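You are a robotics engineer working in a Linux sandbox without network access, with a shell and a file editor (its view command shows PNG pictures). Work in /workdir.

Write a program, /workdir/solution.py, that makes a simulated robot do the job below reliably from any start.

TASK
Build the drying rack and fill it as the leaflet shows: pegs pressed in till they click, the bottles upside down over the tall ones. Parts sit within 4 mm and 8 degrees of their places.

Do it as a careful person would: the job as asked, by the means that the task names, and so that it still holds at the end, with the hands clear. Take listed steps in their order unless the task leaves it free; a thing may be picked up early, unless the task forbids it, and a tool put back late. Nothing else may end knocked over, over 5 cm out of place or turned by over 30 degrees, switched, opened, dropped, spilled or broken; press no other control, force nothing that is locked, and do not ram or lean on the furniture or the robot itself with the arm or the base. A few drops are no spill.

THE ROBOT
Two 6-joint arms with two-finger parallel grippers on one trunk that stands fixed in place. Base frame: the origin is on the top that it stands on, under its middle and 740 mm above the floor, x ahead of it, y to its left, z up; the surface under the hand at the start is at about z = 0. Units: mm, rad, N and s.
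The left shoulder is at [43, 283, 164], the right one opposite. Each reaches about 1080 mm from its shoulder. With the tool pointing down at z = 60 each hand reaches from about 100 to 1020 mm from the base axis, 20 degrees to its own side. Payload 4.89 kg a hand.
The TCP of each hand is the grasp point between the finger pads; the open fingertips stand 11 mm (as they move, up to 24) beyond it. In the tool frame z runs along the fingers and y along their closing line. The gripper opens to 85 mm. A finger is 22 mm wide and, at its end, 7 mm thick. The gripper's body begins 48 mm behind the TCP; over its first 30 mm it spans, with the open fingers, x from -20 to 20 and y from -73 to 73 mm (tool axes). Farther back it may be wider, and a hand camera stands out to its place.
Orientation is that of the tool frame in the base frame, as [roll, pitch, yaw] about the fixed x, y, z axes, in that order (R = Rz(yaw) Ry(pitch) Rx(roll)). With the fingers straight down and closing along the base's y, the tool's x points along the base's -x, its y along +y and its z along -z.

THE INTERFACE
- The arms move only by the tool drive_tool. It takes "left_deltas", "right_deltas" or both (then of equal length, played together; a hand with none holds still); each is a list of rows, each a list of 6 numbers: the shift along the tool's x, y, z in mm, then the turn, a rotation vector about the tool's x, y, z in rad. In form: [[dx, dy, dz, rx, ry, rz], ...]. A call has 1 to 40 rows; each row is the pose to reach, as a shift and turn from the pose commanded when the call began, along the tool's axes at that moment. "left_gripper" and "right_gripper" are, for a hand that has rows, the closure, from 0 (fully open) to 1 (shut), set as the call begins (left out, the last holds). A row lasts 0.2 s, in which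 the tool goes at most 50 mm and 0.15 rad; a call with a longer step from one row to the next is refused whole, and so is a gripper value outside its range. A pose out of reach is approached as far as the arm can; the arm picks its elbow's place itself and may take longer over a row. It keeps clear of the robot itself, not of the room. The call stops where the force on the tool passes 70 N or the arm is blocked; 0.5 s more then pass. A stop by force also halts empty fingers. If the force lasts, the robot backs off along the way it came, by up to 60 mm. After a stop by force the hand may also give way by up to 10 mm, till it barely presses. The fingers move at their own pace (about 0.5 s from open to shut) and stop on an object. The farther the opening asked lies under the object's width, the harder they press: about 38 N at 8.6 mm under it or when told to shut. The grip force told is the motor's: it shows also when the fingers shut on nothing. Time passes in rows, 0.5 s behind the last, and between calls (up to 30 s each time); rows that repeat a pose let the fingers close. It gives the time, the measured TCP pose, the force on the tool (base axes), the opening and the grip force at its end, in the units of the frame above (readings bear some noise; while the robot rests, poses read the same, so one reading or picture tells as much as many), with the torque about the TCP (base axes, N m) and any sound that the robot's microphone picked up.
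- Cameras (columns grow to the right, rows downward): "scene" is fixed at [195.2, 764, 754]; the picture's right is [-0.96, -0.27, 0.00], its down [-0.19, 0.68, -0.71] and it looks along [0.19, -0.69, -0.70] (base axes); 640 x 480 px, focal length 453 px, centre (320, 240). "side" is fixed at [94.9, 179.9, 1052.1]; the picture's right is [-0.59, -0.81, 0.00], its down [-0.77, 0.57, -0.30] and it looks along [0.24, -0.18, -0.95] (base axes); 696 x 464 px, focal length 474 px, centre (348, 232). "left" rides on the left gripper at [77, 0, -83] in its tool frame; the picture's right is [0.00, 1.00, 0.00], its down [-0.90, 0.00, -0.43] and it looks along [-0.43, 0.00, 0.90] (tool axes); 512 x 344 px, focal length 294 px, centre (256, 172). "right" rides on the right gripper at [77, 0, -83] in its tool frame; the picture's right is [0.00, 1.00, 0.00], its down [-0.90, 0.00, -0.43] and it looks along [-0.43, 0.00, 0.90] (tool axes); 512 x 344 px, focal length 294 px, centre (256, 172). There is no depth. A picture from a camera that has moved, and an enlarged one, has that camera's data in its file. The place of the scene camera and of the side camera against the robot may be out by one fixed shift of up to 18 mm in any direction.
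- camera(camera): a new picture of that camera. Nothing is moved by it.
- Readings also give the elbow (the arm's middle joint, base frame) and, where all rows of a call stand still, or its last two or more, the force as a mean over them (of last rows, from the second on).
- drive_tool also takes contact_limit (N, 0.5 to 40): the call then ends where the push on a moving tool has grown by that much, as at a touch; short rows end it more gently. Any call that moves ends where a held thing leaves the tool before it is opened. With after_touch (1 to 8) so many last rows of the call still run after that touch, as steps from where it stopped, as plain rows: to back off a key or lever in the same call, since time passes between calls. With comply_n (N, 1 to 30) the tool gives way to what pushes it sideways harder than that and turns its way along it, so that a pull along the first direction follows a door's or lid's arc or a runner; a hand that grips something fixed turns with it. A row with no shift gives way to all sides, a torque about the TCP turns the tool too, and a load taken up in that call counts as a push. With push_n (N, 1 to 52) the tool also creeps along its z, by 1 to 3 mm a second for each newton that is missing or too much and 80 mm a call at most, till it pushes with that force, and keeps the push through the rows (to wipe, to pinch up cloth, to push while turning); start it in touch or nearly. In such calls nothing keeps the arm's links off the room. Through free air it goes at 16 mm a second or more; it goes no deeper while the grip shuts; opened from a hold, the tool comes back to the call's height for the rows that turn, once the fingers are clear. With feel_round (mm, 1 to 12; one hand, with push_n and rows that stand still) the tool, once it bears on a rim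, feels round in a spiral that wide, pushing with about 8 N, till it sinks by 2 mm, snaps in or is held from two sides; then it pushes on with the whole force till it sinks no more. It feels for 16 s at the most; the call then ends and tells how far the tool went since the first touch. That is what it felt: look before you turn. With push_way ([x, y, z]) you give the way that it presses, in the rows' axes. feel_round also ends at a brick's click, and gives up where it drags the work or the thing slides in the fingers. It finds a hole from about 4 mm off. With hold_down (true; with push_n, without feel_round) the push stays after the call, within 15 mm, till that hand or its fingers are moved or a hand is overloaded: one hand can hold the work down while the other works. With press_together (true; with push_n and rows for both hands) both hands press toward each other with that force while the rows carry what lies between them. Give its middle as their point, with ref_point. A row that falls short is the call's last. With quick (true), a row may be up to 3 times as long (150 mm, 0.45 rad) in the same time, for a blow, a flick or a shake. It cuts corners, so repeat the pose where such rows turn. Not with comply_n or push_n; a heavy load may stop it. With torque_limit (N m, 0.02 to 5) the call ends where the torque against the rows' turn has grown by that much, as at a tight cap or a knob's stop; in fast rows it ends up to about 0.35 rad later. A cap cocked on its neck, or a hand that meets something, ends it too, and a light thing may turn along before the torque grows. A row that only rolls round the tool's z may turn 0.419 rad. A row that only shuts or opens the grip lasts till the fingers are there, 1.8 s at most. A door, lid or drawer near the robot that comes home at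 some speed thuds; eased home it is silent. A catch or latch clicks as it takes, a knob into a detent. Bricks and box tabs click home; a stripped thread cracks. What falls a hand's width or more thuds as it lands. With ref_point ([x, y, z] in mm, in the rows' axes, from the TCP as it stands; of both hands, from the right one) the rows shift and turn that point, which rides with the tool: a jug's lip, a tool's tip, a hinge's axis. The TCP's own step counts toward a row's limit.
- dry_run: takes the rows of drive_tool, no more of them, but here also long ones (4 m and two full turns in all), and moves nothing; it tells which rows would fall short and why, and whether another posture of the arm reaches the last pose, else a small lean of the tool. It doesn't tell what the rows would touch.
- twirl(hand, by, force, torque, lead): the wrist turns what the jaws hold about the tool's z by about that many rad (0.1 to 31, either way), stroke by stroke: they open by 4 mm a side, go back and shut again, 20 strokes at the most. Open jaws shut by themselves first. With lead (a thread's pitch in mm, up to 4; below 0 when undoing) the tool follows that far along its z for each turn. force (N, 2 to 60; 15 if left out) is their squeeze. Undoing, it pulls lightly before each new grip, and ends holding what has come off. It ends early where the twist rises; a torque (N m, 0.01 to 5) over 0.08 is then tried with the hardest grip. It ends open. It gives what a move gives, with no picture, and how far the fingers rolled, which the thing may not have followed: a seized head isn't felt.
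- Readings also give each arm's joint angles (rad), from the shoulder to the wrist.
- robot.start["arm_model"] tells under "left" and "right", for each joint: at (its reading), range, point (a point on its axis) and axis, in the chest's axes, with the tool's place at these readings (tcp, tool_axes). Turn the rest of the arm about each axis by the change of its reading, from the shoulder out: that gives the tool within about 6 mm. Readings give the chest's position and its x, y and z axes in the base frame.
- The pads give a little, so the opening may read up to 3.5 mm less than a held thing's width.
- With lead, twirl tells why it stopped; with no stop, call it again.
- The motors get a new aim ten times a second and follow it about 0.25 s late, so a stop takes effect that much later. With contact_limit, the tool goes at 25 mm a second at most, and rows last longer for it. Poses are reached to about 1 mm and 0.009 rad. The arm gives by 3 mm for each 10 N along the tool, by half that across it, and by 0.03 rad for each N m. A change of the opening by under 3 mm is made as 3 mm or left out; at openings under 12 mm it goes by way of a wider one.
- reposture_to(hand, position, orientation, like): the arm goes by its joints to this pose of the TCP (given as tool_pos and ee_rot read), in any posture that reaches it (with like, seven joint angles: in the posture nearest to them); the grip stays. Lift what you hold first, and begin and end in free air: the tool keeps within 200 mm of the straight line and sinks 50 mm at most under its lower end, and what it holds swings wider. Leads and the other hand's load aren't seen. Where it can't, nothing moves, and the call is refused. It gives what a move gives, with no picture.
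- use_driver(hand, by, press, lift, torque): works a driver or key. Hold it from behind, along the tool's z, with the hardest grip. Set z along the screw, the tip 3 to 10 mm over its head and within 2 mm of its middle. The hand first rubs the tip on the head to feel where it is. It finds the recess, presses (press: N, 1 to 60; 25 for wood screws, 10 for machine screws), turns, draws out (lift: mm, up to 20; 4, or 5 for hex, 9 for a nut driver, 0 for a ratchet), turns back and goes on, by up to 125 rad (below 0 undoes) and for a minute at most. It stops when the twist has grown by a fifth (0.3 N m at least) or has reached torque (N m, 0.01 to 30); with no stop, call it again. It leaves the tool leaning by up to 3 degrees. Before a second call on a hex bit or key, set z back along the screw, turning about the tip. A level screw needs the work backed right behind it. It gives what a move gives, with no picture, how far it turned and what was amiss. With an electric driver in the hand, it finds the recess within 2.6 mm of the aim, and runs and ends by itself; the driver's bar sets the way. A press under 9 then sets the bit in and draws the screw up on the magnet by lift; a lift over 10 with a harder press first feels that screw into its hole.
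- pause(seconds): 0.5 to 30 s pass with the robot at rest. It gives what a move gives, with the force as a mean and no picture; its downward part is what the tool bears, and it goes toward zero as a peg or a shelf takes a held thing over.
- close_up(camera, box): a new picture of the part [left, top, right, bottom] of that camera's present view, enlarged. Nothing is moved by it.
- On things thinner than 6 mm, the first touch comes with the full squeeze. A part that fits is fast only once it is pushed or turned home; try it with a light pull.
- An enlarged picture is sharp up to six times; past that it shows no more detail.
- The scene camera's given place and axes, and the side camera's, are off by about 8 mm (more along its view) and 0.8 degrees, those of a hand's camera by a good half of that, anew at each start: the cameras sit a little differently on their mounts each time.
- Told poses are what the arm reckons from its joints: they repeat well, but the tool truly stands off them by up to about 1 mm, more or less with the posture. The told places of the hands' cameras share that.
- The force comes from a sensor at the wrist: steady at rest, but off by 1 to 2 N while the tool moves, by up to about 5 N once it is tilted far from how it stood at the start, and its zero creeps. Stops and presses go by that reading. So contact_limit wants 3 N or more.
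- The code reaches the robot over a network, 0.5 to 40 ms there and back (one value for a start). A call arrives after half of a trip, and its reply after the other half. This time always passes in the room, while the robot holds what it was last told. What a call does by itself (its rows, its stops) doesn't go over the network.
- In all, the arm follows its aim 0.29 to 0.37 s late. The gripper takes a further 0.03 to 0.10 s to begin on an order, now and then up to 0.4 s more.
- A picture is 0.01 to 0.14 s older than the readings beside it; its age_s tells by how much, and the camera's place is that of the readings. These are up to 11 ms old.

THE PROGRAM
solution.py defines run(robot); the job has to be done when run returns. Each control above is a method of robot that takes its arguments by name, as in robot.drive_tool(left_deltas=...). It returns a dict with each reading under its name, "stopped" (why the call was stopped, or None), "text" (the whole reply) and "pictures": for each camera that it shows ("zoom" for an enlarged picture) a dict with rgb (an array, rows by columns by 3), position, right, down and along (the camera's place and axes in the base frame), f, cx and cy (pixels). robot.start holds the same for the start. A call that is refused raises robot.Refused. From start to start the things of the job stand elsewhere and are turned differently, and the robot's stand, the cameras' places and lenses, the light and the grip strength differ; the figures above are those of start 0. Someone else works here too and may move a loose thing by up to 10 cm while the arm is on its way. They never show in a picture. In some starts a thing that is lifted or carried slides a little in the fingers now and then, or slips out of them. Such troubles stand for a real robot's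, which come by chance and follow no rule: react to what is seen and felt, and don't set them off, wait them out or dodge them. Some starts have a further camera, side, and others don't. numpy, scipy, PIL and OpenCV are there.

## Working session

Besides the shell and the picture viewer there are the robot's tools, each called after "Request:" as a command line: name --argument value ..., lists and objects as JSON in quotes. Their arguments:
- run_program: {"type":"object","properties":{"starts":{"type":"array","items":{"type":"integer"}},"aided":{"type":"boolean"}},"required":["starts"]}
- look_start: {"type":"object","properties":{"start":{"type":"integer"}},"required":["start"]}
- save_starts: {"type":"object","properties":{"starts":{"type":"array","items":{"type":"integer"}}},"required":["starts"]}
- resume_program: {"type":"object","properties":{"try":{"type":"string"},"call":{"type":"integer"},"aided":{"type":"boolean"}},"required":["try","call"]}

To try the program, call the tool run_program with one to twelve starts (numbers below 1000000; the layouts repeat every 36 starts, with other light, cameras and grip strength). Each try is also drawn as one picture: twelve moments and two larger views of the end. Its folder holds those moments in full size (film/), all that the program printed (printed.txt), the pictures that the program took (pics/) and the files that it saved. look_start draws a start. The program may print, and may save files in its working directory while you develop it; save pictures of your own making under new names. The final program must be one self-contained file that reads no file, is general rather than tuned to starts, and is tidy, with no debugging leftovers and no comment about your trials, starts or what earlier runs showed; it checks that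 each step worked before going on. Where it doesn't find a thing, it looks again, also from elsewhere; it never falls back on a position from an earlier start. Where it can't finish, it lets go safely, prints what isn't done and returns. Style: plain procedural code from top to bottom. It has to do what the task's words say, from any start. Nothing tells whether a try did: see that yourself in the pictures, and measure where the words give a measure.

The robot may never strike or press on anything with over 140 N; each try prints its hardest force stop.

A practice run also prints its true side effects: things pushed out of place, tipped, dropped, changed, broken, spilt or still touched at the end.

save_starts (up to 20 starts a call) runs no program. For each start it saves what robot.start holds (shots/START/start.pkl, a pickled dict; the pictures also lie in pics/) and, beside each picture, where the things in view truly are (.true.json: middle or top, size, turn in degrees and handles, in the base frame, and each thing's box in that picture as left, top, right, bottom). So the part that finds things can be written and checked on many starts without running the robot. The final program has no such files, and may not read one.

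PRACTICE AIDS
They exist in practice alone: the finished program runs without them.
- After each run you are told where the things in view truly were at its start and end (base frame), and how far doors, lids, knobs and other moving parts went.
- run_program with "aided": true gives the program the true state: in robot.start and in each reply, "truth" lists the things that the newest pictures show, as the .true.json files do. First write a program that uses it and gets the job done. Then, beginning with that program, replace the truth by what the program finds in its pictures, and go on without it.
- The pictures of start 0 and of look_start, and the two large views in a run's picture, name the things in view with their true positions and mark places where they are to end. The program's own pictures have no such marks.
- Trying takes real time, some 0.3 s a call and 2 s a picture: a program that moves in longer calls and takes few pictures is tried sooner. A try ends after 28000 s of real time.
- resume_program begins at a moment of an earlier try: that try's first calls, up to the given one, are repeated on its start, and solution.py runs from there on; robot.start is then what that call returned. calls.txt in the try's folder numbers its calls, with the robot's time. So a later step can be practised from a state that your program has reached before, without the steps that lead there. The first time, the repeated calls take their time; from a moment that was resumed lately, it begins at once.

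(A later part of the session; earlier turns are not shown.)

```bash
cd /workdir && sed -n 1,380p dev/p6_handling.py
```

```text
# ---------------------------------------------------------------- looking round

def look_at(hand, thing):
    if thing["kind"] == "deck":
        return wide_view(hand)
    return near_view(hand, corners(part_solids(thing)[0]))


def unlike(views):
    """A dislike for camera poses that are turned like those of these views."""
    def dislike(lenses):
        turns = [np.linalg.norm(steps(view["mount"], lenses)[1], axis=1) for view in views]
        return 8 * np.maximum(1.6 - np.min(turns, 0), 0) if views else 0
    return dislike


def look_round():
    """Scan one part of the table after another, beginning where a part was last lost."""
    spots, lost, job["lost"] = SEARCH_SPOTS, job["lost"], None
    if lost is not None:
        spots = [lost[:2]] + sorted(spots, key=lambda spot: np.linalg.norm(spot - lost[:2]))
    for tilt, (x, y) in itertools.product((0, 35, 55), spots):
        for hand in HANDS if y > 0 else HANDS[::-1]:
            if look_from(hand, (x, y, 0), 430, tilt):
                scan(wide_view(hand))
                yield
                break


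def survey(least, kinds):
    """Look round till the place of every part of these kinds is known."""
    needed = collections.Counter(kind for kind, _ in STEPS if kind in kinds)
    for count, _ in zip(range(1, 2 * len(SEARCH_SPOTS)), look_round()):
        things = job["things"] + [load for load in job["load"].values() if load]
        if count >= least and not needed - collections.Counter(thing["kind"] for thing in things):
            break


def look_closely(hand, thing):
    """Look at a loose part from the side, and make sure which way round it is."""
    axis = thing["pose"][:3, 2]
    if look_from(hand, place_of(thing), 230, 35, lambda lenses: 6 * np.abs(lenses[:, :3, 2] @ axis)):
        scan(wide_view(hand))
    if thing["kind"] == "holder" and look_from(hand, place_of(thing), 230, 45,
                                               lambda lenses: -12 * np.abs(lenses[:, :3, 2] @ axis)):
        scan(wide_view(hand))
    if thing["views"]:
        thing.update(right_way_round(thing, thing["views"]))


def find_workplace():
    """Find the tray with both cameras, and from it the board, the furniture and the leaflet."""
    job["fixtures"] = [box(np.eye(4), spans) for spans in UNEXPLORED]
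    views, trays = [], []
    for hand in HANDS:
        for y in (150, 0, -150, 350, -350):
            view = look_from(hand, (330, -mirror(hand)[1] * y, 0), 500, 0) and wide_view(hand)
            tray = view and find_tray(view)
            if tray:
                balance_colours(view, tray)
                views.append(view)
                trays.append(tray["pose"])
                break
    if not trays:
        raise Trouble("the tray was not found")
    set_fixtures(frame(np.mean(trays, 0)[:3, 3], Z, np.mean(trays, 0)[:3, 0]))
    job.update(things=[{"kind": "tray", "pose": job["board"]}], overview=views)
    find_leaflet([])
    for view in views:
        scan(view)


def reconcile(views, decks, is_in_tray):
    """Correct a camera so that the decks found in its views become one.

    The joints of the arm may read a little off, which must not be put down to the camera. Gives the pose of the
    deck, the offsets of the joints, and by how many mm the worst view is still out.
    """
    hand, joints, start = views[0]["hand"], np.array([view["posture"] for view in views]), decks[0]["pose"]
    mounts = np.linalg.inv(forward(hand, joints)[0]) @ [view["mount"] for view in views]
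    pixels, scales = zip(*[project(view, apply(deck["pose"], DECK_MARKS)) for view, deck in zip(views, decks)])
    doubts = np.array([(5, 5, 5, 0.03, 0.03, 0.03), (30, 30, 10, 0.05, 0.05, 1), (JOINT_DOUBT,) * 6])
    if is_in_tray:
        start, doubts[1, 2:5] = frame(np.r_[start[:2, 3], DECK_LEVEL], Z, start[:3, 0]), (0.05, 0.0003, 0.0003)

    def misfit(shares):
        lens, deck, offsets = shares.reshape(3, 6) * doubts
        job["correction"][hand] = turn(lens[3:], lens[:3])
        marks = apply(start @ turn(deck[3:], deck[:3]), DECK_MARKS)
        lenses = forward(hand, joints + offsets)[0] @ mounts
        shown = np.array([project(dict(view, mount=mount), marks)[0] for view, mount in zip(views, lenses)])
        return (shown - pixels) * np.array(scales)[..., None]

    best = least_squares(lambda shares: np.r_[misfit(shares).ravel(), 0.4 * shares], np.zeros(18)).x
    _, deck, offsets = best.reshape(3, 6) * doubts
    return start @ turn(deck[3:], deck[:3]), offsets, np.sqrt((misfit(best) ** 2).mean((1, 2))).max()


def calibrate(hand):
    """Learn from views of the deck from all round how a camera sits on its mount, and any marked offsets of joints."""
    deck, views, decks, before = known("deck")[0], [], [], job["correction"][hand]
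    job["offsets"][hand] = np.zeros(6)
    for distance, tilt in ((250, 0), (250, 30), (250, 30), (380, 0), (280, 30)) * 2:
        view = look_from(hand, place_of(deck), distance, tilt, unlike(views)) and wide_view(hand)
        sighted = view and find_deck(view, place_of(deck)[2])
        if sighted:
            views.append(view)
            decks.append(fit(sighted, [view], (2, 1.2, 1.2), (30, 30, 30, 0.2)))
        if len(views) == 5:
            pose, offsets, misfit = reconcile(views, decks, "seat" in deck)
            if misfit < 0.7:
                deck["pose"], job["offsets"][hand] = pose, offsets * (np.abs(offsets).max() > 2 * JOINT_DOUBT)
                job["calibrated"].add(hand)
                return
            job["correction"][hand], views, decks = before, views[1:], decks[1:]
    if "views" in deck:
        forget(deck)
    raise Trouble(f"the {hand} camera could not be calibrated")


def measure_tray(hand):
    tray = known("tray")[0]
    for distance in (300, 350, 400):
        if look_from(hand, place_of(tray), distance, 0):
            view = wide_view(hand)
            rough = find_tray(view) or tray
            found = fit(dict(rough, pose=shifted(rough["pose"], -place_of(rough) * Z)), [view],
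                        (12, 8, 5, 3, 2, 1.2), (30, 30, 0.1, 0.001))
            if is_clear(found):
                tray.update(found)
                set_fixtures(tray["pose"])
                return


# ---------------------------------------------------------------- handling

def carried_over(pose, old, new):
    """A pose that goes along with a part from its old pose to its new one, but not with a spin of a round part."""
    ends = [thing["pose"] for thing in (old, new)]
    if new["kind"] != "deck":
        ends[1] = frame(ends[1][:3, 3], ends[1][:3, 2], ends[0][:3, 0])
    return ends[1] @ np.linalg.inv(ends[0]) @ pose


def agrees(one, other, mm, degrees):
    """Whether two poses of a part are that near to each other."""
    shift, rotation = steps(one["pose"], other["pose"])
    tilt = angle(one["pose"][:3, 2], other["pose"][:3, 2])
    turned = np.degrees(np.linalg.norm(rotation)) if one["kind"] == "deck" else tilt
    return np.linalg.norm(shift) < mm and turned < degrees


def is_gripped(hand, kind, grip):
    """Whether the fingers hold a part. The soft seal is told by its spring alone, as its width gives."""
    if kind == "seal" and width_in(kind, grip) == WIDTH[kind]:
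        return job["now"][hand + "_grip_force"] > 0.7 and gap(hand) < WIDTH[kind] + 3
    return -4.5 < gap(hand) - width_in(kind, grip) < 3


def close_on(hand, pose, kind, grip):
    """Shut the fingers if they have reached their pose; tells whether they hold the part."""
    if np.linalg.norm((tool(hand) - pose)[:3, 3]) > 3:
        return False
    drive(hand, [tool(hand)] * 5, max(width_in(kind, grip) - SQUEEZE[kind], 0))
    return is_gripped(hand, kind, grip)


def in_grip(hand, thing):
    """The pose of a part in the frame of the tool, where the pads have brought it into the middle between them."""
    grip = np.linalg.inv(tool(hand)) @ thing["pose"]
    if thing["kind"] == "deck":
        return grip
    return frame(grip[:3, 3] * (1, 0, 1), grip[:3, 2] * ((0, 1, 0) if abs(grip[1, 2]) > 0.7 else (1, 0, 1)))


def note_grip(hand, thing):
    job["load"][hand] = {"kind": thing["kind"], "grip": in_grip(hand, thing)}


def lose(thing, why):
    """Give up what is known of the place of a part."""
    forget(thing)
    job["lost"] = place_of(thing)
    raise Trouble(f"the {thing['kind']} {why}")


def check_hold(hand):
    part = held(hand)
    if not is_gripped(hand, part["kind"], job["load"][hand]["grip"]):
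        job["load"][hand] = None
        job["fallen"].add(part["kind"])
        lose(part, f"has slipped out of the {hand} hand")


def find_in_hand(hand, views):
    """The part that a hand holds, wherever it may have slid between the pads; or None."""
    expected, pivot = held(hand), tool(hand) @ turn(0 * Z, 12 * Z)
    best = fit(expected, views, (6, 4, 3, 2, 1.2, 1.2), (10, 10, 10, 0.2))
    for swing, slide in itertools.product((0, -0.3, 0.3, -0.6, 0.6), (0, 10, 20)):
        if best["match"] > 0.65:
            break
        pose = shifted(pivot @ turn(swing * Y) @ np.linalg.inv(pivot) @ expected["pose"], -slide * Z)
        found = fit(dict(expected, pose=pose), views, (8, 6, 4, 3, 2, 1.2, 1.2), (10, 10, 10, 0.2))
        best = found if found["match"] > best["match"] + 0.03 else best
    return best if best["match"] > 0.45 else None


def check_grip(hand, closely=False):
    """Make sure that a part has not slid in the fingers. If in doubt, the other hand looks at it from the side."""
    check_hold(hand)
    expected, watcher = held(hand), OTHER[hand]
    if expected["kind"] == "seal":
        return
    views = [look_at(hand, expected)]
    found = fit(expected, views, (4, 2, 1.2, 1.2), (2, 2, 2, 0.05))
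    if expected["kind"] != "deck":
        mm, degrees = (1.3, 1.5) if expected["kind"] in TIGHT else (2, 3)
        if not closely and found["match"] > 0.55 and agrees(expected, found, mm, degrees):
            return
        across = tool(hand)[:3, 1]
        if look_from(watcher, place_of(expected), 220, 65, lambda lenses: -8 * np.abs(lenses[:, :3, 2] @ across)):
            views.append(near_view(watcher, corners(part_solids(expected)[0]), 30))
    found = find_in_hand(hand, views)
    if found is None:
        lay_aside(hand)
        raise Trouble(f"it is not clear how the {expected['kind']} lies in the {hand} hand")
    note_grip(hand, found)
    if not agrees(expected, held(hand), 2.5, 3):
        raise Trouble(f"the {expected['kind']} has slid in the {hand} hand")


def in_the_way(kind, target):
    """The loose parts of a kind that lie where one of them is to go."""
    solids, balls = part_solids({"kind": kind, "pose": target}), part_balls({"kind": kind})
    return [part for part in loose(kind) if (distances(apply(part["pose"], balls[:, :3]), solids) < balls[:, 3]).any()]


def neighbours(point):
    """The loose parts round a point, the nearest first."""
    def distance(part):
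        return np.linalg.norm(place_of(part) - point)

    return sorted((part for part in loose() if 0 < distance(part) < 170), key=distance)


def way_to_remove(parts):
    """The first of some loose parts that can be taken away, and the way to do that; or None."""
    ways = ((part, plan(part, None)) for part in parts)
    return next((entry for entry in ways if entry[1] is not None), None)


def way_to_clear(thing, target):
    """The same for the loose parts that keep the hands from this one."""
    kept, others = job["things"], neighbours(place_of(thing))
    for count, other in enumerate(others, 1):
        forget(other)
        if plan(thing, target) is not None:
            job["things"] = kept
            return way_to_remove(others[:count][::-1])
    job["things"] = kept
    return None


def choose(kind, target):
    """A loose part of a kind, or else one that is in its way, and how to take it. The table is searched if need be."""
    for count, _ in enumerate(itertools.chain([None], look_round())):
        parts, last_resort = in_the_way(kind, target) or loose(kind), None
        for thing in sorted(parts, key=lambda thing: np.linalg.norm(place_of(thing) - target[:3, 3])):
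            settle(thing)
            way = plan(thing, target)
            if way is not None and way["use"] != "lay aside":
                return thing, way
            last_resort = last_resort or way and (thing, way)
        for thing in parts if count else ():
            last_resort = last_resort or way_to_clear(thing, target)
        if sum(way["use"] == "lay aside" for way in job["tried"]) > 2:
            crowd = [part for part in neighbours(target[:3, 3]) if part["kind"] != kind]
            last_resort = way_to_remove(crowd) or last_resort
        if last_resort:
            return last_resort
        job["tried"] = []
        job["fallen"].add(kind)
        for thing in parts:
            forget(thing)
            job["lost"] = place_of(thing)
    raise Impasse(f"no {kind} was found that can be taken")


def choose_with_care(kind, seat):
    """The same, after the hand that is to take the part has had a close look at it."""
    thing, way = choose(kind, place_for(kind, seat))
    for _ in range(4):
        seen, hand = thing, way["hand"]
        if hand not in job["calibrated"]:
            calibrate(hand)
        if kind == "deck":
            measure_tray(hand)
        look_closely(hand, thing)
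        if not any(part is seen for part in loose()):
            lose(seen, "is no longer where it was")
        thing, way = choose(kind, place_for(kind, seat))
        if thing is seen and way["hand"] == hand:
            break
    return thing, way


def take(needed, seat):
    """Pick up the part that is needed next."""
    thing, way = choose_with_care(needed, seat)
    kind, hand, pose, planned = thing["kind"], way["hand"], way["pose"], dict(thing)
    views, before = [view for view in thing["views"] if view["hand"] == hand][-2:], {id(part) for part in loose()}
    job["tried"].append(way)
    way["blame"] = 1
    travel(hand, way["joints"][-1], way["opening"], way["parked"])
    scan(wide_view(hand))
    new = [solid for part in loose() if id(part) not in before for solid in part_solids(part)]
    if leeway(hand, way["joints"], way["opening"], new)[:, 0].min() < 0:
        raise Trouble(f"something is in the way to the {kind}")
    for is_near in (False, True):
        path = lead_in(pose, way["rise"])
        halfway = np.argmax(np.linalg.norm((path - pose)[:, :3, 3], axis=1) > 45)
        if is_near:
            creep(hand, path[:halfway - 1:-1])
        views.append(look_at(hand, thing))
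        if fit(thing, views[-1:], (4, 2, 1.5), (4, 4, 3, 0.1))["match"] < 0.5:
            lose(thing, "is no longer where it was")
        thing.update(fit(thing, views, (3, 2, 1.2, 1.2)), views=views[-2:])
        pose = carried_over(way["pose"], planned, thing)
    if kind in TIGHT[1:]:
        thing.update(right_way_round(thing, views))
    if not agrees(planned, thing, 4, 8):
        way["blame"] = 0.4
        raise Trouble(f"the {kind} lies otherwise than it seemed")
    path = lead_in(pose, way["rise"])
    align(hand, path[halfway])
    creep(hand, path[halfway - 1::-1])
    if not close_on(hand, pose, kind, way["grip"]):
        set_gap(hand, way["opening"])
        creep(hand, lead_in(tool(hand), way["rise"])[1:-1], 15)
        lose(thing, "was missed by the fingers")
    way["blame"] = 0.5
    forget(thing)
    note_grip(hand, thing)
    move(hand, lead_in(tool(hand), way["rise"])[1:])
    check_hold(hand)


def hand_over(giver, meeting):
    """Pass a part to the other hand."""
    taker, kind = OTHER[giver], job["load"][giver]["kind"]
    travel(giver, meeting["giver"], None, aside(giver, meeting["giver"], gap(giver)))
    travel(taker, meeting["taker"], meeting["opening"])
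    check_hold(giver)
    expected = held(giver)
    found = find_in_hand(giver, [look_at(giver, expected), look_at(taker, expected)])
    if found is None or not agrees(expected, found, 4, 5):
        check_grip(giver, closely=True)
        raise Trouble(f"the {kind} was not clearly seen in the {giver} hand")
    found["pose"] = frame(place_of(found), (tool(giver) @ in_grip(giver, found))[:3, 2])
    pose = carried_over(tool(giver) @ meeting["relative"], expected, found)
    align(taker, shifted(pose, -55 * pose[:3, 2]))
    creep(taker, [pose])
    check_hold(giver)
    if not close_on(taker, pose, kind, meeting["grip"]):
        set_gap(taker, meeting["opening"])
        move(taker, [shifted(pose, -70 * pose[:3, 2])])
        raise Trouble(f"the {taker} hand has missed the {kind}")
    note_grip(taker, found)
    job["load"][giver] = None
    set_gap(giver, meeting["opening"])
    move(giver, [shifted(tool(giver), -70 * tool(giver)[:3, 2])])
    check_hold(taker)


def let_go(hand, opening):
    """Open the fingers and draw them away."""
    kind, job["load"][hand] = job["load"][hand]["kind"], None
    set_gap(hand, opening)
```

```bash
cd /workdir && sed -n 381,716p dev/p6_handling.py
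```

```text
    path = lead_in(tool(hand), LEAD_IN[kind])
    creep(hand, path[1:-3], 15)
    move(hand, path[-3:])


def lay_aside(hand):
    """Put a part down on a free spot, from where it can be taken afresh."""
    part = held(hand)
    way = way_to_lay_aside(hand, part["kind"], job["load"][hand]["grip"])
    if way is None:
        raise Trouble(f"there is no room to put the {part['kind']} down")
    travel(hand, way["joints"][-1], None, way["parked"])
    creep(hand, list(lead_in(way["pose"], 40)[::-1]) + [shifted(way["pose"], -3 * Z)], 4)
    check_hold(hand)
    job["lost"] = place_of(held(hand))
    let_go(hand, way["opening"])


# ---------------------------------------------------------------- putting parts in

def place_for(kind, seat):
    """The pose of a part in the finished rack."""
    if kind == "deck":
        return shifted(known("tray")[0]["pose"], DECK_LEVEL * Z)
    return known("deck")[0]["pose"] @ frame((*seat, LENGTH[kind] / 2 + 3 * (kind == "brush")))


def is_placed(kind, seat):
    return any(thing.get("seat") == seat for thing in known(kind))


def follow_deck():
    """The parts that are in their places go along with the deck."""
    for part in job["things"]:
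        if "seat" in part and part["kind"] != "deck":
            part["pose"] = place_for(part["kind"], part["seat"])


def note_placed(kind, seat):
    pose = place_for(kind, seat)
    for thing in in_the_way(kind, pose):
        forget(thing)
    job["things"].append({"kind": kind, "pose": pose, "seat": seat})
    job.update(tried=[], balks=0)
    follow_deck()


def refit_deck(view):
    """The deck has a little play in the tray. It may also have been lifted out."""
    deck = known("deck")[0]
    level = fit(deck, [view], (5, 3, 2, 1.2), (3, 3, 0.1, 0.001))
    shifts = np.r_[0 * ROUND[:1], 14 * ROUND[::4]] if level["match"] < 0.4 else [0 * Z]
    free = max((fit(dict(deck, pose=shifted(deck["pose"], by)), [view], (12, 10, 8, 5, 3, 2, 1.2), (20, 20, 8, 0.1))
                for by in shifts), key=lambda thing: thing["match"])
    has_moved = is_clear(free) and free["match"] > level["match"] + 0.15 and not agrees(level, free, 3, 1.5)
    if has_moved or level["match"] > 0.5 and level["in sight"] > 0.15:
        deck.update(free if has_moved else level)
        follow_deck()
    if has_moved:
        del deck["seat"]
        deck["views"] = [view]
        raise Trouble("the deck has come out of the tray")


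def is_seated(kind, seat, view):
    """Whether a part shows upright in its place."""
    if kind == "deck":
        deck = {"kind": kind, "pose": place_for(kind, seat)}
        found = fit(deck, [view], (6, 4, 2, 1.2, 1.2), (4, 4, 0.1, 0.001))
        return found["match"] > 0.62 and found["in sight"] > 0.25 and agrees(deck, found, 8, 3)
    refit_deck(view)
    part = {"kind": kind, "pose": place_for(kind, seat)}
    found = fit(part, [view], (4, 2, 1.2, 1.2), (4, 4, 0.3, 0.005))
    if kind == "holder" and not is_placed("brush", seat) and mouth_end(found, view) < 0:
        return False
    return found["match"] > 0.5 and found["in sight"] > 0.25 and agrees(part, found, 3, 3)


def press(hand, force, over=None, **options):
    """Push the tool straight down with a force. The arm gives way outward under it, unless it is kept over a point."""
    pose, outward = tool(hand), turn(posture(hand)[0] * Z)[:3, 0] * mirror(hand)[:3]
    drift = DRIFT * (force - force_on(hand)[2]) * outward
    offset = np.zeros(3) if over is None else (over - pose[:3, 3] - drift) * (1, 1, 0)
    rows = [shifted(pose, min(row / 3, 1) * offset) for row in range(1, 7)]
    drive(hand, rows, push_n=force, push_way=(-pose[2, :3]).tolist(), **options)


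def press_home(hand, over):
    """Press ever harder till there is a click or the fingers slide down the peg, and then ease off."""
    lowest, deck = tool(hand)[2, 3] - DETENT - 5, part_solids(known("deck")[0])
    for force in (17, 24, 31, 38, 45, 52):
        if not job["clicked"] and tool(hand)[2, 3] > lowest and finger_room(tool(hand)[None], gap(hand), deck)[0] > 1:
            press(hand, force, over)
    for force in (14, 3):
        press(hand, force, over)


def press_on_top(hand, peg):
    """Right a peg that stands loose in its socket, and press it home with the tips of the shut fingers."""
    half, views = LENGTH[peg["kind"]] / 2, [look_at(hand, peg)]
    if look_from(hand, place_of(peg), 230, 35, unlike(views)):
        views.append(look_at(hand, peg))
    foot = shifted(peg["pose"], (DETENT - half) * Z)
    poses = foot @ turn(np.r_[0 * ROUND[:1], 0.25 * ROUND[::4]]) @ frame(half * Z)
    fits = [fit(dict(peg, pose=pose), views, (6, 4, 3, 2, 1.2), (4, 4, 1, 0.2)) for pose in poses]
    found = max(fits, key=lambda thing: thing["match"])
    top, home = apply(found["pose"], [half * Z])[0], place_of(peg) + half * Z
    for heading in sorted(ROUND, key=lambda heading: -heading @ tool(hand)[:3, 0]) if found["match"] > 0.4 else ():
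        path = lead_in(frame(top + fingertip(0) * Z, -Z, heading), 25)
        way = reaches(hand, path, 0.0, room_solids())
        if way is not None:
            set_gap(hand, 0)
            travel(hand, way[0][-1], None, way[1])
            align(hand, path[-4])
            if not creep(hand, [shifted(path[0], -(DETENT + 3) * Z)]):
                press(hand, 5)
                press(hand, 5, home)
                press_home(hand, home)
            move(hand, lead_in(tool(hand), 25)[-4:])
            break


def sticks(hand):
    """Whether the deck rises with a peg that is drawn up a little, as it does once the stud is in its hole."""
    pose, decks = tool(hand), known("deck")
    for rise in (0, 5):
        creep(hand, [shifted(pose, rise * Z)], 15)
        decks.append(fit(decks[-1], [wide_view(hand)], (8, 5, 3, 2, 1.2, 1.2), (10, 10, 10, 0.1)))
    creep(hand, [pose])
    foot = np.r_[place_of(held(hand))[:2], DECK_LEVEL]
    return apply(decks[2]["pose"] @ np.linalg.inv(decks[1]["pose"]), [foot])[0, 2] > DECK_LEVEL + 2.2


def has_sunk(hand, level):
    """Whether the tool, with its part still in the fingers, has come down to a level."""
    check_hold(hand)
    return tool(hand)[2, 3] < level


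def nudge(hand, level, unloaded):
    """Press lightly till the tool has sunk to a level; gives the point that it was last kept over.

    A part that bears on the rim of its hole is pushed toward the middle, and the tool goes along with that.
    """
    over = tool(hand)[:3, 3]
    for force in (10, 10, 14):
        press(hand, force, over)
        if has_sunk(hand, level):
            break
        over = over + np.clip(0.5 * (force_on(hand) - unloaded), -1, 1)
    return over


def push_in(hand, pose):
    """Press a peg into its socket, which the tool has reached at this pose; tells whether the stud has entered."""
    job["clicked"], unloaded = False, force_on(hand)
    creep(hand, [shifted(pose, -4 * Z)])
    touch = tool(hand)[:3, 3]
    level = max(pose[2, 3] + STUD_ENTERED, touch[2] - 1)
    over = nudge(hand, level, unloaded)
    if not has_sunk(hand, level):
        press(hand, 10, feel_round=2)
        press(hand, 3)
        over = tool(hand)[:3, 3]
        press(hand, 20, over)
        press(hand, 3, over)
    is_beside = tool(hand)[2, 3] < pose[2, 3] + 1 or np.linalg.norm((over - touch)[:2]) > 7
    if not job["clicked"] and (is_beside or not has_sunk(hand, level)) and not sticks(hand):
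        return False
    press_home(hand, over)
    return True


def lower(hand, pose):
    """Lower a part into its place, which the tool has reached at this pose; tells whether it has gone in."""
    kind, unloaded = job["load"][hand]["kind"], force_on(hand)
    level = pose[2, 3] + SEATED[kind]
    creep(hand, [shifted(pose, -4 * Z)])
    if kind in TIGHT and not has_sunk(hand, level):
        press(hand, 3, nudge(hand, level, unloaded))
        if not has_sunk(hand, level):
            press(hand, 10, feel_round=4)
            press(hand, 3, pose[:3, 3])
    return has_sunk(hand, level)


def put(hand, seat, way):
    """Bring the part that a hand holds to its place, let it go, and make sure that it sits there."""
    kind = job["load"][hand]["kind"]
    travel(hand, way["joints"][-1], None, way["parked"])
    check_grip(hand, closely=job["balks"] > 0)
    if kind != "deck":
        refit_deck(wide_view(hand))
    part = {"kind": kind, "pose": place_for(kind, seat), "seat": seat}
    pose = carried_over(way["pose"], {"pose": way["pose"] @ job["load"][hand]["grip"]}, part)
    path = lead_in(pose, LEAD_IN[kind])
    move(hand, path[:-5:-1])
    align(hand, path[-4])
    if not (push_in if "peg" in kind else lower)(hand, pose):
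        job["balks"] += 1
        move(hand, lead_in(tool(hand), LEAD_IN[kind])[-4:])
        lose(part, "does not go into its place")
    let_go(hand, way["opening"])
    if "peg" in kind:
        for _ in range(2):
            if not job["clicked"]:
                press_on_top(hand, part)
        is_done = job["clicked"]
    else:
        is_done = (is_seated(kind, seat, wide_view(hand))
                   or look_from(hand, place_of(part), 260, 30) and is_seated(kind, seat, wide_view(hand)))
    if not is_done:
        job["fallen"].add(kind)
        lose(part, "does not sit as it should")
    note_placed(kind, seat)


# ---------------------------------------------------------------- the job

def withdraw():
    """After a trouble, bring the hands up and take note of a part that has slipped out."""
    for hand in HANDS:
        if job["load"][hand] is not None:
            check_hold(hand)
    for hand in HANDS:
        if tool(hand)[2, 3] < 110:
            creep(hand, lead_in(tool(hand), 40)[1:], 15)


def advance(kind, seat):
    """Do the next thing that brings a part of a kind nearer to its seat."""
    if job["lost"] is not None:
        survey(1, [kind])
    hand = next((hand for hand in HANDS if job["load"][hand] is not None), None)
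    target = place_for(kind, seat)
    if job["balks"] > 3:
        return inspect() if hand is None else lay_aside(hand)
    if hand is None:
        has_fallen_in = "peg" not in kind and in_the_way(kind, target) and all(
            look_from(watcher, target[:3, 3], 260, 20) and is_seated(kind, seat, wide_view(watcher))
            for watcher in sorted(job["calibrated"] or HANDS))
        return note_placed(kind, seat) if has_fallen_in else take(kind, seat)
    load = job["load"][hand]
    if load["kind"] != kind or in_the_way(kind, target) or width_in(kind, load["grip"]) != WIDTH[kind]:
        return lay_aside(hand)
    if angle(load["grip"][:3, 2], -Z) < MOST_PITCH[kind] + 5:
        way = next(ways_to_put(hand, kind, load["grip"], target), None)
        if way is not None:
            return put(hand, seat, way)
    meeting = None if kind in RINGS + ("deck",) else way_to_hand_over(hand, kind, load["grip"], target)
    return lay_aside(hand) if meeting is None else hand_over(hand, meeting)


def attempt(step, *arguments):
    """Try a step; tells whether it went without trouble. Data that cannot be worked out count as trouble too."""
    try:
        if job["troubled"]:
            withdraw()
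        job["troubled"] = False
        step(*arguments)
    except (Trouble, job["robot"].Refused, ValueError, LookupError, cv2.error) as trouble:
        print(f"Trouble: {trouble}.")
        job["troubled"] = True
    return not job["troubled"]


def persist(step, *arguments):
    if not any(attempt(step, *arguments) for _ in range(4)):
        raise Impasse("a step has failed again and again")


def undone(steps_to_do=STEPS):
    return [step for step in steps_to_do if not is_placed(*step)]


def install(steps_to_do):
    """Work on the first step that is not done, till all are."""
    tries = collections.Counter()
    while undone(steps_to_do):
        step = undone(steps_to_do)[0]
        tries[step] += 1
        if tries[step] > 24:
            raise Impasse(f"the {step[0]} could not be put in")
        attempt(advance, *step)


def inspect():
    """Look at the rack from several sides. A part that shows in its place in none of the views counts as lost."""
    doubtful = [part for part in job["things"] if "seat" in part and part["kind"] not in TIGHT[:3]]
    views, job["balks"] = [], 0
    for hand in HANDS * 3:
        if doubtful and look_from(hand, place_of(known("deck")[0]) + 30 * Z, 300, 30, unlike(views)):
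            views.append(wide_view(hand))
            doubtful = [part for part in doubtful if not is_seated(part["kind"], part["seat"], views[-1])]
    for part in doubtful:
        forget(part)
        job["lost"] = place_of(part)


def clear_hands():
    """Put down what is still held, and park the arms."""
    for hand in HANDS:
        if job["load"][hand] is not None:
            lay_aside(hand)
    for hand in HANDS:
        travel(hand, PARKED[0])


def build():
    persist(find_workplace)
    install(STEPS[:1])
    for hand in HANDS:
        persist(calibrate, hand)
    find_leaflet(job["overview"])
    persist(survey, 8, SEATS)
    for _ in range(3):
        install(STEPS)
        persist(inspect)
        if not undone():
            break


def run(robot):
    job.clear()
    job.update(robot=robot, now=robot.start, load=dict.fromkeys(HANDS), random=np.random.default_rng(0))
    job.update(things=[], fixtures=[], lost=None, fallen=set(), tried=[], balks=0, clicked=False, troubled=False)
    job.update(calibrated=set(), offsets=dict.fromkeys(HANDS, np.zeros(6)), correction=dict.fromkeys(HANDS, np.eye(4)))
    job.update(balance=dict.fromkeys(HANDS, np.ones(3)))
    job.update(focal={hand: robot.start["pictures"][hand]["f"] for hand in HANDS})
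    try:
        build()
    except Impasse as impasse:
        print(f"Stopping: {impasse}.")
    if not any(attempt(clear_hands) for _ in range(4)):
        print("Not done: the hands are not clear.")
    print(f"Not in place: {', '.join(kind for kind, _ in undone())}." if undone() else "The rack is built and filled.")
```

```bash
cd /workdir && cat dev/off.py dev/dbg.py dev/e7.py dev/e15.py dev/ed.py; ls runs | tail -30; ls runs/043_start108014 | head -30
```

```text
# offline harness
import sys,time; sys.path.insert(0,'/workdir/dev'); sys.path.insert(0,'/workdir')
from vs import *
import os
for p in sorted(glob.glob('/workdir/dev/p[0-9]_*.py')): exec(compile(open(p).read(),p,'exec'))
np.set_printoptions(suppress=True,precision=2,linewidth=170)
def reset():
    job.clear(); job.update(offsets=dict.fromkeys(HANDS,0),fallen=set(),tried=[],things=[],fixtures=[],load={h:None for h in HANDS},random=np.random.default_rng(0),correction={h:np.eye(4) for h in HANDS},balance={h:np.ones(3) for h in HANDS},focal={h:293.9 for h in HANDS})
reset()
def from_shot(p):
    now={}
    for h in HANDS:
        now[h+'_tool_pos']=p['tool'][h][:3,3]; now[h+'_ee_rot']=Rotation.from_matrix(p['tool'][h][:3,:3]).as_euler('xyz'); now[h+'_joint angles']=np.insert(p['q'][h],2,0); now[h+'_finger_gap']=p['gap'][h]
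    job['now']=now; return make_view(p['cam'],p,p['rgb'])
def from_view(v):
    job['now']=v['now']; m=v['mount']
    w=make_view(v['hand'],dict(position=m[:3,3],along=m[:3,2],right=m[:3,0],f=v['f'],cx=v['centre'][0],cy=v['centre'][1]),v['rgb']); return w
def draw(view,things,reach=1.2,crop=None,up=1):
    im=view['rgb'].copy(); e=cv2.morphologyEx(view['robot'].astype(np.uint8),cv2.MORPH_GRADIENT,np.ones((3,3)))>0; im[e]=(255,0,255)
    im=cv2.resize(im,None,fx=up,fy=up,interpolation=cv2.INTER_CUBIC); allp=[]
    for t in things:
        P,N,o,c,f,sh=find_edges(t,view,[],reach)
        if not len(P): continue
        for p,q,cc in zip(project(view,P)[0],project(view,P+N*o[:,None])[0],c):
            cv2.circle(im,tuple(np.int32(((p+.5)*up-.5)*8)),8,(255,0,0),-1,cv2.LINE_AA,3)
        allp.append(project(view,P)[0]*up)
    if crop and allp:
        a=np.concatenate(allp); lo=np.maximum(a.min(0)-crop,0).astype(int); hi=(a.max(0)+crop).astype(int); im=im[lo[1]:hi[1],lo[0]:hi[0]]
    return im
def rv(V,i):
    """replay view i of a run's views.pkl, with the job as it then was"""
    v=V[i]; job.update(offsets=v.get('offsets',dict.fromkeys(HANDS,0)),now=v['now'],correction=dict(v['correction']),balance=dict(v['balance']),load=dict(v['load']),things=[dict(t) for t in v['things']],calibrated=set(HANDS),lost=None,tried=[])
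    for t in job['things']:
        if 'seat' not in t and t['kind'] in OUTLINES: t['views']=[]
    if known('tray'): set_fixtures(known('tray')[0]['pose'])
    m=v['mount']; rgb=v['rgb'] if v['rgb'].ndim==3 else cv2.imdecode(v['rgb'],1)
    w=make_view(v['hand'],dict(position=m[:3,3],along=m[:3,2],right=m[:3,0],f=v['f'],cx=v['centre'][0]+.5,cy=v['centre'][1]+.5),np.ascontiguousarray(rgb[...,::-1])); w['id']=i; w['mount']=m; return w
def runviews(r): return pickle.load(open(glob.glob(f'/workdir/runs/{r}*/views.pkl')[0],'rb'))
def crop(v,p,half=70,colour=None,things=()):
    q,s=project(v,[p]); q=q[0]; h=half/s[0]*0.75
    M=np.float32([[160/(2*h),0,-(q[0]-h)*160/(2*h)],[0,160/(2*h),-(q[1]-h)*160/(2*h)]])
    a=cv2.warpAffine(v['rgb'],M,(160,160),flags=cv2.INTER_CUBIC)
    b=np.dstack([cv2.warpAffine(np.uint8(colour_map(v,colour)*255*(1-.6*v['robot'])),M,(160,160))]*3) if colour else a.copy()
    for t in things:
        P=find_edges(t,v,[],1.2)[0]
        for x in (project(v,P)[0]@M[:,:2].T+M[:,2] if len(P) else ()): cv2.circle(b,tuple(np.int32(x*8)),6,(255,0,0),-1,cv2.LINE_AA,3)
    return np.hstack([a,b])
def grid(ims,labels=None,cols=4):
    ims=[np.ascontiguousarray(i) for i in ims]
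    for i,im in enumerate(ims): cv2.putText(im,str(labels[i] if labels else i),(3,12),0,0.42,(255,255,0),1,cv2.LINE_AA)
    ims=ims+[0*ims[0]]*(-len(ims)%cols)
    cv2.imwrite('/workdir/m.png',np.vstack([np.hstack(ims[k:k+cols]) for k in range(0,len(ims),cols)])[...,::-1])
def sees(v,p,b=20):
    q=project(v,[p])[0][0]; H,W=v['rgb'].shape[:2]
    return b<q[0]<W-b and b<q[1]<H-b and not v['robot'][int(q[1]),int(q[0])] and apply(np.linalg.inv(camera(v)),[p])[0,2]>0


# ======== debug
import pickle, time, os
np.set_printoptions(suppress=True, precision=2, linewidth=200)
VIEWS = []
_make_view = make_view
def make_view(hand, shot, rgb):
    v = _make_view(hand, shot, rgb); v['id'] = len(VIEWS)
    VIEWS.append(dict(hand=hand, rgb=cv2.imencode('.jpg', rgb[..., ::-1], [1, 97])[1], mount=v['mount'], f=v['f'], centre=v['centre'], now={k: x for k, x in job['now'].items() if k not in ('pictures', 'text', 'truth')},
        offsets=dict(job['offsets']), correction=dict(job['correction']), balance=dict(job['balance']), things=[{k: x for k, x in t.items() if k != 'views'} for t in job['things']], load={h: l and dict(l) for h, l in job['load'].items()}, truth=job.get('truth'), call=job['robot'].n))
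    return v
class Spy:
    def __init__(s, r, n=0): s.r = r; s.n = n; s.start = r.start; s.Refused = r.Refused; s.loud = False
    def __getattr__(s, name):
        def call(**k):
            out = getattr(s.r, name)(**k); s.n += 1
            if 'truth' in out: job['truth'] = out['truth']
            if name == 'drive_tool' and (s.loud or out['stopped'] or 'push_n' in k or len([l for l in out['text'].split('\n') if not l.startswith(('left_', 'right_', 'chest', 'time', 'left joints allow', 'right joints allow', 'head pan', 'hardest press', 'stops so far'))])):
                h = 'left' if 'left_deltas' in k else 'right'
                extra = [l for l in out['text'].split('\n') if not l.startswith(('left_', 'right_', 'chest', 'time', 'left joints allow', 'right joints allow', 'head pan', 'hardest press', 'stops so far'))]
                log(f"   #{s.n} {h} { {a: round(b, 2) for a, b in k.items() if 'deltas' not in a and 'way' not in a} } pos {np.array(out[h+'_tool_pos'])} F {np.array(out[h+'_contact_force'])} gap {out[h+'_finger_gap']} grip {out[h+'_grip_force']} | {' / '.join(extra).replace('the force on the tool changed by as much as was asked; the commanded pose now lies on the row\'s line, as far along as the tool got', 'touch')[:300]}")
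            return out
        return call
def dump():
    pickle.dump(VIEWS, open('views.pkl', 'wb'))
def checkpoint(name):
    st = {k: v for k, v in job.items() if k not in ('robot', 'now')}
    st['things'] = [dict(t, views=[]) if 'views' in t else t for t in st['things']]
    pickle.dump((job['robot'].n, st), open(f'cp_{name}.pkl', 'wb')); log('checkpoint', name, 'call', job['robot'].n, 'time', job['now']['time'])
def init(robot):
    job.clear()
    job.update(offsets=dict.fromkeys(HANDS, 0), robot=Spy(robot), now=robot.start, lost=None, fallen=set(), troubled=False, tried=[], balks=0, clicked=False, things=[], fixtures=[], calibrated=set(), random=np.random.default_rng(0), load=dict.fromkeys(HANDS),
               correction=dict.fromkeys(HANDS, np.eye(4)), balance=dict.fromkeys(HANDS, np.ones(3)), focal={h: robot.start['pictures'][h]['f'] if h in robot.start.get('pictures',{}) else 293.9 for h in HANDS})
def restore(robot, path):
    n, st = pickle.load(open(path, 'rb')); job.clear(); job.update(offsets=dict.fromkeys(HANDS, 0), fallen=set(), tried=[], balks=0, clicked=False, troubled=False); job.update(st, robot=Spy(robot, n), now=robot.start, lost=None)
def pp(T): return f"{T[:3,3]} z{T[:3,2].round(3)} yaw {np.degrees(np.arctan2(T[1,0],T[0,0])):.2f}"
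def corr(h): return np.hstack(steps(np.eye(4), job['correction'][h])) * [1, 1, 1, 57, 57, 57]
def restore_view(robot, path, i):
    v = pickle.load(open(path, 'rb'))[i]; init(robot); job['robot'].n = v['call']
    job.update(correction=v['correction'], balance=v['balance'], load=v['load'], things=v['things'], calibrated=set(HANDS)); set_fixtures(known('tray')[0]['pose'])

LOG = open('log.txt', 'w')
def log(*a): print(*a, file=LOG, flush=True)
def diff(a, b): return f"d{place_of(b) - place_of(a)} {angle(a['pose'][:3,2], b['pose'][:3,2]):.1f}deg"
def wrap(name, before=None, after=None):
    f = globals()[name]
    def g(*a, **k):
        if before: before(*a, **k)
        r = f(*a, **k)
        if after: after(r, *a, **k)
        return r
    globals()[name] = g
import sys
def _fit_after(r, thing, views, *a, **k):
    who = sys._getframe(2).f_code.co_name
    if who in ('take', 'check_grip', 'find_in_hand', 'is_seated', 'refit_deck', 'measure_tray', 'press_on_top'):
        log(f"   fit {who} {thing['kind']} v{[v.get('id') for v in views]} {place_of(r)} {diff(thing, r)} m{r['match']:.2f} s{r['in sight']:.2f}", corr(views[0]['hand']) if who == 'calibrate' else '')
wrap('fit', after=_fit_after)
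wrap('plan', after=lambda w, t, *a: log(f"  plan {t['kind']} {place_of(t)} z{t['pose'][:3,2]} m{t.get('match', 0):.2f}:", w and f"{w['hand']} {w['use']} lean {angle(w['pose'][:3,2], -Z):.0f} pitch {angle(w['grip'][:3,2], -Z):.0f} grip {w['grip'][:3,3]} open {w['opening']}"))
wrap('close_on', after=lambda r, h, pose, kind, grip: log(f"   close {h} {r} err {steps(pose, tool(h))[0]} gap {gap(h)} grip {job['now'][h + '_grip_force']} F {job['now'][h + '_contact_force']}"))
for _n in ('take', 'put', 'hand_over', 'lay_aside', 'press_on_top', 'calibrate', 'survey', 'inspect', 'clear_hands'):
    wrap(_n, before=lambda *a, _n=_n, **k: log(f"{_n} {[x for x in a if isinstance(x, (str, tuple))]} #{job['robot'].n} t{job['now']['time']:.0f}"))
wrap('let_go', before=lambda h, o: log(f"   let go at {place_of(held(h))} tilt {angle(held(h)['pose'][:3,2], Z):.1f} lean {angle(tool(h)[:3,2], -Z):.0f} F {job['now'][h + '_contact_force']}"))
wrap('scan', after=lambda r, v: log(f"  scan v{v.get('id')} {v['hand']}", {k: len(loose(k)) for k in COLOUR if loose(k)}))
_print = print
def print(*a, **k):
    if 'file' not in k: _print('!!', *a, f"#{job['robot'].n}", file=LOG, flush=True)
    if 'file' not in k and sys.exc_info()[0] not in (None, Trouble, Impasse):
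        import traceback; traceback.print_exc(file=LOG); _print('EXCEPTION')
    _print(*a, **k)

class Abort(Exception): pass
TROUBLES = [0, 14]
def _count(ok, *a):
    TROUBLES[0] += not ok
    if TROUBLES[0] > TROUBLES[1]: raise Abort('too many troubles')
wrap('attempt', after=_count)
wrap('put', after=lambda r, *a: checkpoint(16 - len(undone())) if not os.path.exists(f'cp_{16 - len(undone())}.pkl') else None)
wrap('survey', after=lambda r, least, kinds: checkpoint('surveyed') if least > 1 else None)
wrap('is_seated', after=lambda r, kind, seat, v: log('   seated', kind, seat, r))
wrap('right_way_round', after=lambda r, t, v: log('   upended', t['kind']) if r['pose'][:3, 2] @ t['pose'][:3, 2] < 0 else None)
wrap('reconcile', after=lambda r, views, decks, t: log('   reconcile', [v['id'] for v in views], np.array([d['match'] for d in decks]), r[0][:3, 3], 'offsets', np.degrees(r[1]), f'misfit {r[2]:.2f}', corr(views[0]['hand'])))
def _way(way, hand, goal, opening, patience):
    if way is None: log(f'   no way {hand} patience {patience}')
    elif len(way) > 2:
        P = forward(hand, np.array(way))[0][:, :3, 3]
        log(f"   detour {hand} n{len(way)} effort {sum(effort(a, b) for a, b in zip(way, way[1:])):.1f}/{effort(way[0], way[-1]):.1f} top {P[:, 2].max():.0f} back {P[:, 0].min():.0f} patience {patience} load {job['load'][hand] and job['load'][hand]['kind']}")
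wrap('find_way', after=_way)
wrap('push_in', before=lambda h, pose: log('   aim', pose[:3, 3], tool(h)[:3, 3], force_on(h)))
TROUBLES[1] = 20
_run = run
def run(robot):
    try:
        _run(Spy(robot))
    except Abort as a:
        print('aborted', a)
    finally:
        dump(); import resource; log('end', job['robot'].n, job['now']['time'], 'MB', resource.getrusage(0).ru_maxrss / 1e3, 'cpu', time.process_time())
def run(robot):
    try:
        t = robot.start['time']
        path = {983: '043_start216017/cp_11', 1002: '037_start45/cp_11', 840: '042_start106/cp_10'}[round(t)]
        restore(robot, f'/workdir/runs/{path}.pkl')
        kind, seat = undone()[0]
        global close_on
        class Here(Exception): pass
        def stop(hand, pose, kind, grip): job['at'] = hand, pose; raise Here()
        close_on = stop
        try: take(kind, seat)
        except Here: pass
        h, pose = job['at']; log('pose', pp(pose))
        def ring():
            job['now'] = {**job['now'], **job['robot'].camera(camera=h)}
            return min(([*t['centre'], t['tilt']] for t in job['truth'] if 'seal' in t['name']), key=lambda c: np.linalg.norm(c[:2] - tool(h)[:2, 3]))
        def st():
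            r = ring()
            return f"z {tool(h)[2,3]:.1f} depth {r[2] - tool(h)[2,3] + fingertip(gap(h)):.1f} t{r[3]:.0f} gap {gap(h)} grip {job['now'][h+'_grip_force']} Fz {force_on(h)[2]}"
        def go(p):
            try: move(h, [p])
            except Trouble as e: log('     STOP', str(e)[-90:-45]); move(h, [p])
        go(shifted(pose, 20 * Z))
        for depth, squeeze in ((7, 8), (7, 5), (7, 10), (5, 10), (5, 8), (5, 5), (7, 8)):
            r = ring(); log('ring', r)
            if abs(r[2] - 17) > 1 or r[3] > 5: return
            p = frame(np.r_[r[:2], r[2] + fingertip(39.4) - depth], -Z, -X)
            align(h, shifted(p, 20 * Z)); creep(h, [p]); drive(h, [tool(h)] * 5, 39.4 - squeeze); a = st()
            go(shifted(p, 60 * Z)); b = st(); drive(h, [tool(h)] * 40); drive(h, [tool(h)] * 40); c = st()
            if ring()[2] < 30: set_gap(h, 47.4)
            go(shifted(p, 12 * Z)); creep(h, [p], 4); set_gap(h, 47.4); go(shifted(p, 20 * Z))
            log('rail', depth, squeeze, '|', a, '|', b, '|', c)
    finally:
        dump()
def sub(path, old, new, count=1):
    s=open(path).read()
    assert s.count(old)>=1, (path, old[:60])
    open(path,'w').write(s.replace(old,new,count))
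def between(path, start, end, new):
    s=open(path).read(); i=s.index(start); j=s.index(end,i+1) if end else len(s)
    open(path,'w').write(s[:i]+new+s[j:])
P1,P2,P3,P4,P5,P6=[f'/workdir/dev/{n}.py' for n in ('p1_geometry','p2_motion','p3_vision','p4_finding','p5_planning','p6_handling')]
038_start25
038_start28
039_start101
039_start102
039_start104
039_start107
039_start110
039_start23
040_start102
040_start103
040_start107
040_start19
040_start28
040_start33
041_start28
042_start106
042_start28
042_start81
042_start84
042_start85
042_start99
043_start108014
043_start144015
043_start180016
043_start216017
043_start36010
043_start72011
044_start216017
045_start216017
046_start216017
calls.txt
cp_0.pkl
cp_1.pkl
cp_10.pkl
cp_11.pkl
cp_12.pkl
cp_13.pkl
cp_14.pkl
cp_15.pkl
cp_16.pkl
cp_2.pkl
cp_3.pkl
cp_4.pkl
cp_5.pkl
cp_6.pkl
cp_7.pkl
cp_8.pkl
cp_9.pkl
cp_surveyed.pkl
film
film.png
log.txt
pics
printed.txt
solution.py
views.pkl
```

```bash
cd /workdir && grep -n -E "calibrate|reconcile|!!" runs/043_start108014/log.txt | head -30; grep -h reconcile runs/04[023]_*/log.txt | awk '{print}' | sed 's/.*misfit/misfit/' | head -60
```

```text
6:calibrate ['left'] #10 t6
10:   reconcile [2, 3, 4, 5, 6] [0.92 0.94 0.92 0.94 0.97] [410.14 249.76  11.67] offsets [ 0.   -0.02 -0.03 -0.09 -0.02 -0.  ] misfit 0.11 [ 3.39  0.76  0.45  0.09 -0.31  0.11]
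31:calibrate ['left'] #82 t72
34:   reconcile [14, 15, 16, 17, 18] [0.93 0.93 0.95 0.95 0.95] [320.23 -20.12  23.6 ] offsets [-0.    0.    0.05 -0.06 -0.03 -0.  ] misfit 0.09 [ 3.86  0.8   0.    0.07 -0.4   0.14]
35:calibrate ['right'] #107 t90
41:!! Trouble: the right camera could not be calibrated. #158
42:calibrate ['right'] #158 t123
45:!! Trouble: the right camera could not be calibrated. #208
46:calibrate ['right'] #208 t151
47:!! Trouble: the right camera could not be calibrated. #258
48:calibrate ['right'] #258 t171
51:   reconcile [49, 50, 53, 54, 55] [0.96 0.94 0.89 0.84 0.93] [321.52 -20.02  23.6 ] offsets [-0.    0.02 -0.11 -0.04 -0.04 -0.  ] misfit 0.28 [ -3.08  -0.75 -13.69   0.14  -0.     0.21]
269:!! Trouble: the holder is no longer where it was. #670
510:!! The rack is built and filled. #1072
misfit 0.15 [ 1.47 -0.4   2.65 -0.31  0.37  0.51]
misfit 0.17 [ 2.1  -0.59  3.42 -0.34  0.24  0.67]
misfit 0.16 [-1.59 -0.72 -3.37 -0.5   0.33 -0.06]
misfit 0.13 [-7.81  0.66  0.27  0.08  0.25  0.6 ]
misfit 0.13 [-7.75  0.95  0.41  0.17  0.21  0.59]
misfit 0.20 [ 6.32  6.06  2.67 -0.57  0.17 -0.26]
misfit 0.10 [ 4.73  3.8   6.82  0.4  -0.4  -0.11]
misfit 0.16 [ 5.1   4.54  6.4   0.54 -0.46 -0.  ]
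misfit 0.12 [ 1.26  2.3   3.77  0.58  0.05 -0.11]
misfit 0.09 [ 1.79 -2.84 -4.91 -0.36  0.01 -0.04]
misfit 0.15 [ 1.77 -2.75 -5.11 -0.31 -0.01  0.2 ]
misfit 0.11 [ 1.95 -0.38 -0.76 -0.23  0.15  0.17]
misfit 0.15 [ 4.88  1.7  -5.51 -0.13 -0.12 -0.15]
misfit 0.19 [ 5.4   2.24 -5.42 -0.04 -0.21 -0.12]
misfit 0.18 [ 4.94 -0.89  2.68 -0.15  0.28  0.01]
misfit 0.23 [ 5.33 -0.74  2.38 -0.14  0.17  0.3 ]
misfit 0.10 [ 0.67  1.38  4.88 -0.31  0.35 -0.56]
misfit 0.12 [ 4.35 -0.85 -3.47 -0.04 -0.34 -0.6 ]
misfit 0.16 [ 4.5  -0.53 -3.51 -0.01 -0.38 -0.51]
misfit 0.16 [ 3.16 -0.39 -2.22 -0.46 -0.27  0.04]
misfit 0.16 [ 4.87  1.74 -5.32 -0.12 -0.12 -0.24]
misfit 0.18 [ 5.44  1.74 -5.41 -0.13 -0.19 -0.16]
misfit 0.14 [-1.57  5.43  1.52 -0.34  0.23 -0.14]
misfit 0.09 [ 3.22  2.13 -4.09 -0.07  0.05 -0.5 ]
misfit 0.12 [ 3.66  2.34 -4.12 -0.05 -0.04 -0.31]
misfit 0.16 [-2.59 -3.37 -0.52  0.26  0.18  0.06]
misfit 0.12 [ 2.66  2.27 -8.15  0.2   0.36 -0.13]
misfit 0.19 [ 2.37  1.81 -7.54  0.15  0.4  -0.13]
misfit 0.15 [ 1.49 -2.01 -2.65  0.07 -0.1   0.1 ]
misfit 0.10 [-2.87 -4.27  1.14 -0.34  0.03 -0.24]
misfit 0.15 [-2.87 -3.94  1.55 -0.26  0.05 -0.23]
misfit 0.09 [-5.51 -1.9   3.45  0.31 -0.22 -0.6 ]
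misfit 0.08 [ 2.46 -1.81 -7.94 -0.41  0.36 -0.06]
misfit 0.15 [ 2.47 -2.05 -7.61 -0.42  0.34  0.04]
misfit 0.14 [-0.8   1.13 -0.7   0.29  0.03  0.12]
misfit 0.11 [ 3.39  0.76  0.45  0.09 -0.31  0.11]
misfit 0.09 [ 3.86  0.8   0.    0.07 -0.4   0.14]
misfit 0.28 [ -3.08  -0.75 -13.69   0.14  -0.     0.21]
misfit 0.11 [-0.22  2.04 11.07  0.21 -0.08 -0.09]
misfit 0.16 [-0.28  2.16 10.89  0.24 -0.09  0.05]
misfit 0.13 [ 0.19 -3.52  1.17 -0.25  0.01 -0.2 ]
misfit 0.16 [ 4.1  -3.22 -8.38 -0.36 -0.18 -0.07]
misfit 0.12 [ 4.25 -2.79 -7.92 -0.27 -0.21  0.03]
misfit 0.21 [ 1.52 -2.61  3.17  0.04  0.63 -0.49]
misfit 0.11 [-1.85  4.33  3.87  0.25 -0.01 -0.35]
misfit 0.15 [-1.87  3.84  4.54  0.2  -0.08 -0.04]
misfit 0.16 [  0.06   1.41 -13.63   0.13  -0.13   0.41]
misfit 0.13 [-0.6  -0.23 -3.19  0.15 -0.39 -0.2 ]
misfit 0.13 [-0.94 -0.23 -2.41  0.2  -0.33 -0.16]
misfit 0.16 [-2.96 -0.35 -0.36  0.11  0.03  0.36]
misfit 0.13 [-0.38 -2.67  0.86  0.16 -0.15 -0.23]
misfit 0.13 [-0.46 -3.02  1.43  0.14 -0.15 -0.18]
misfit 0.18 [ 2.37 -5.27  2.89  0.09 -0.36  0.04]
```

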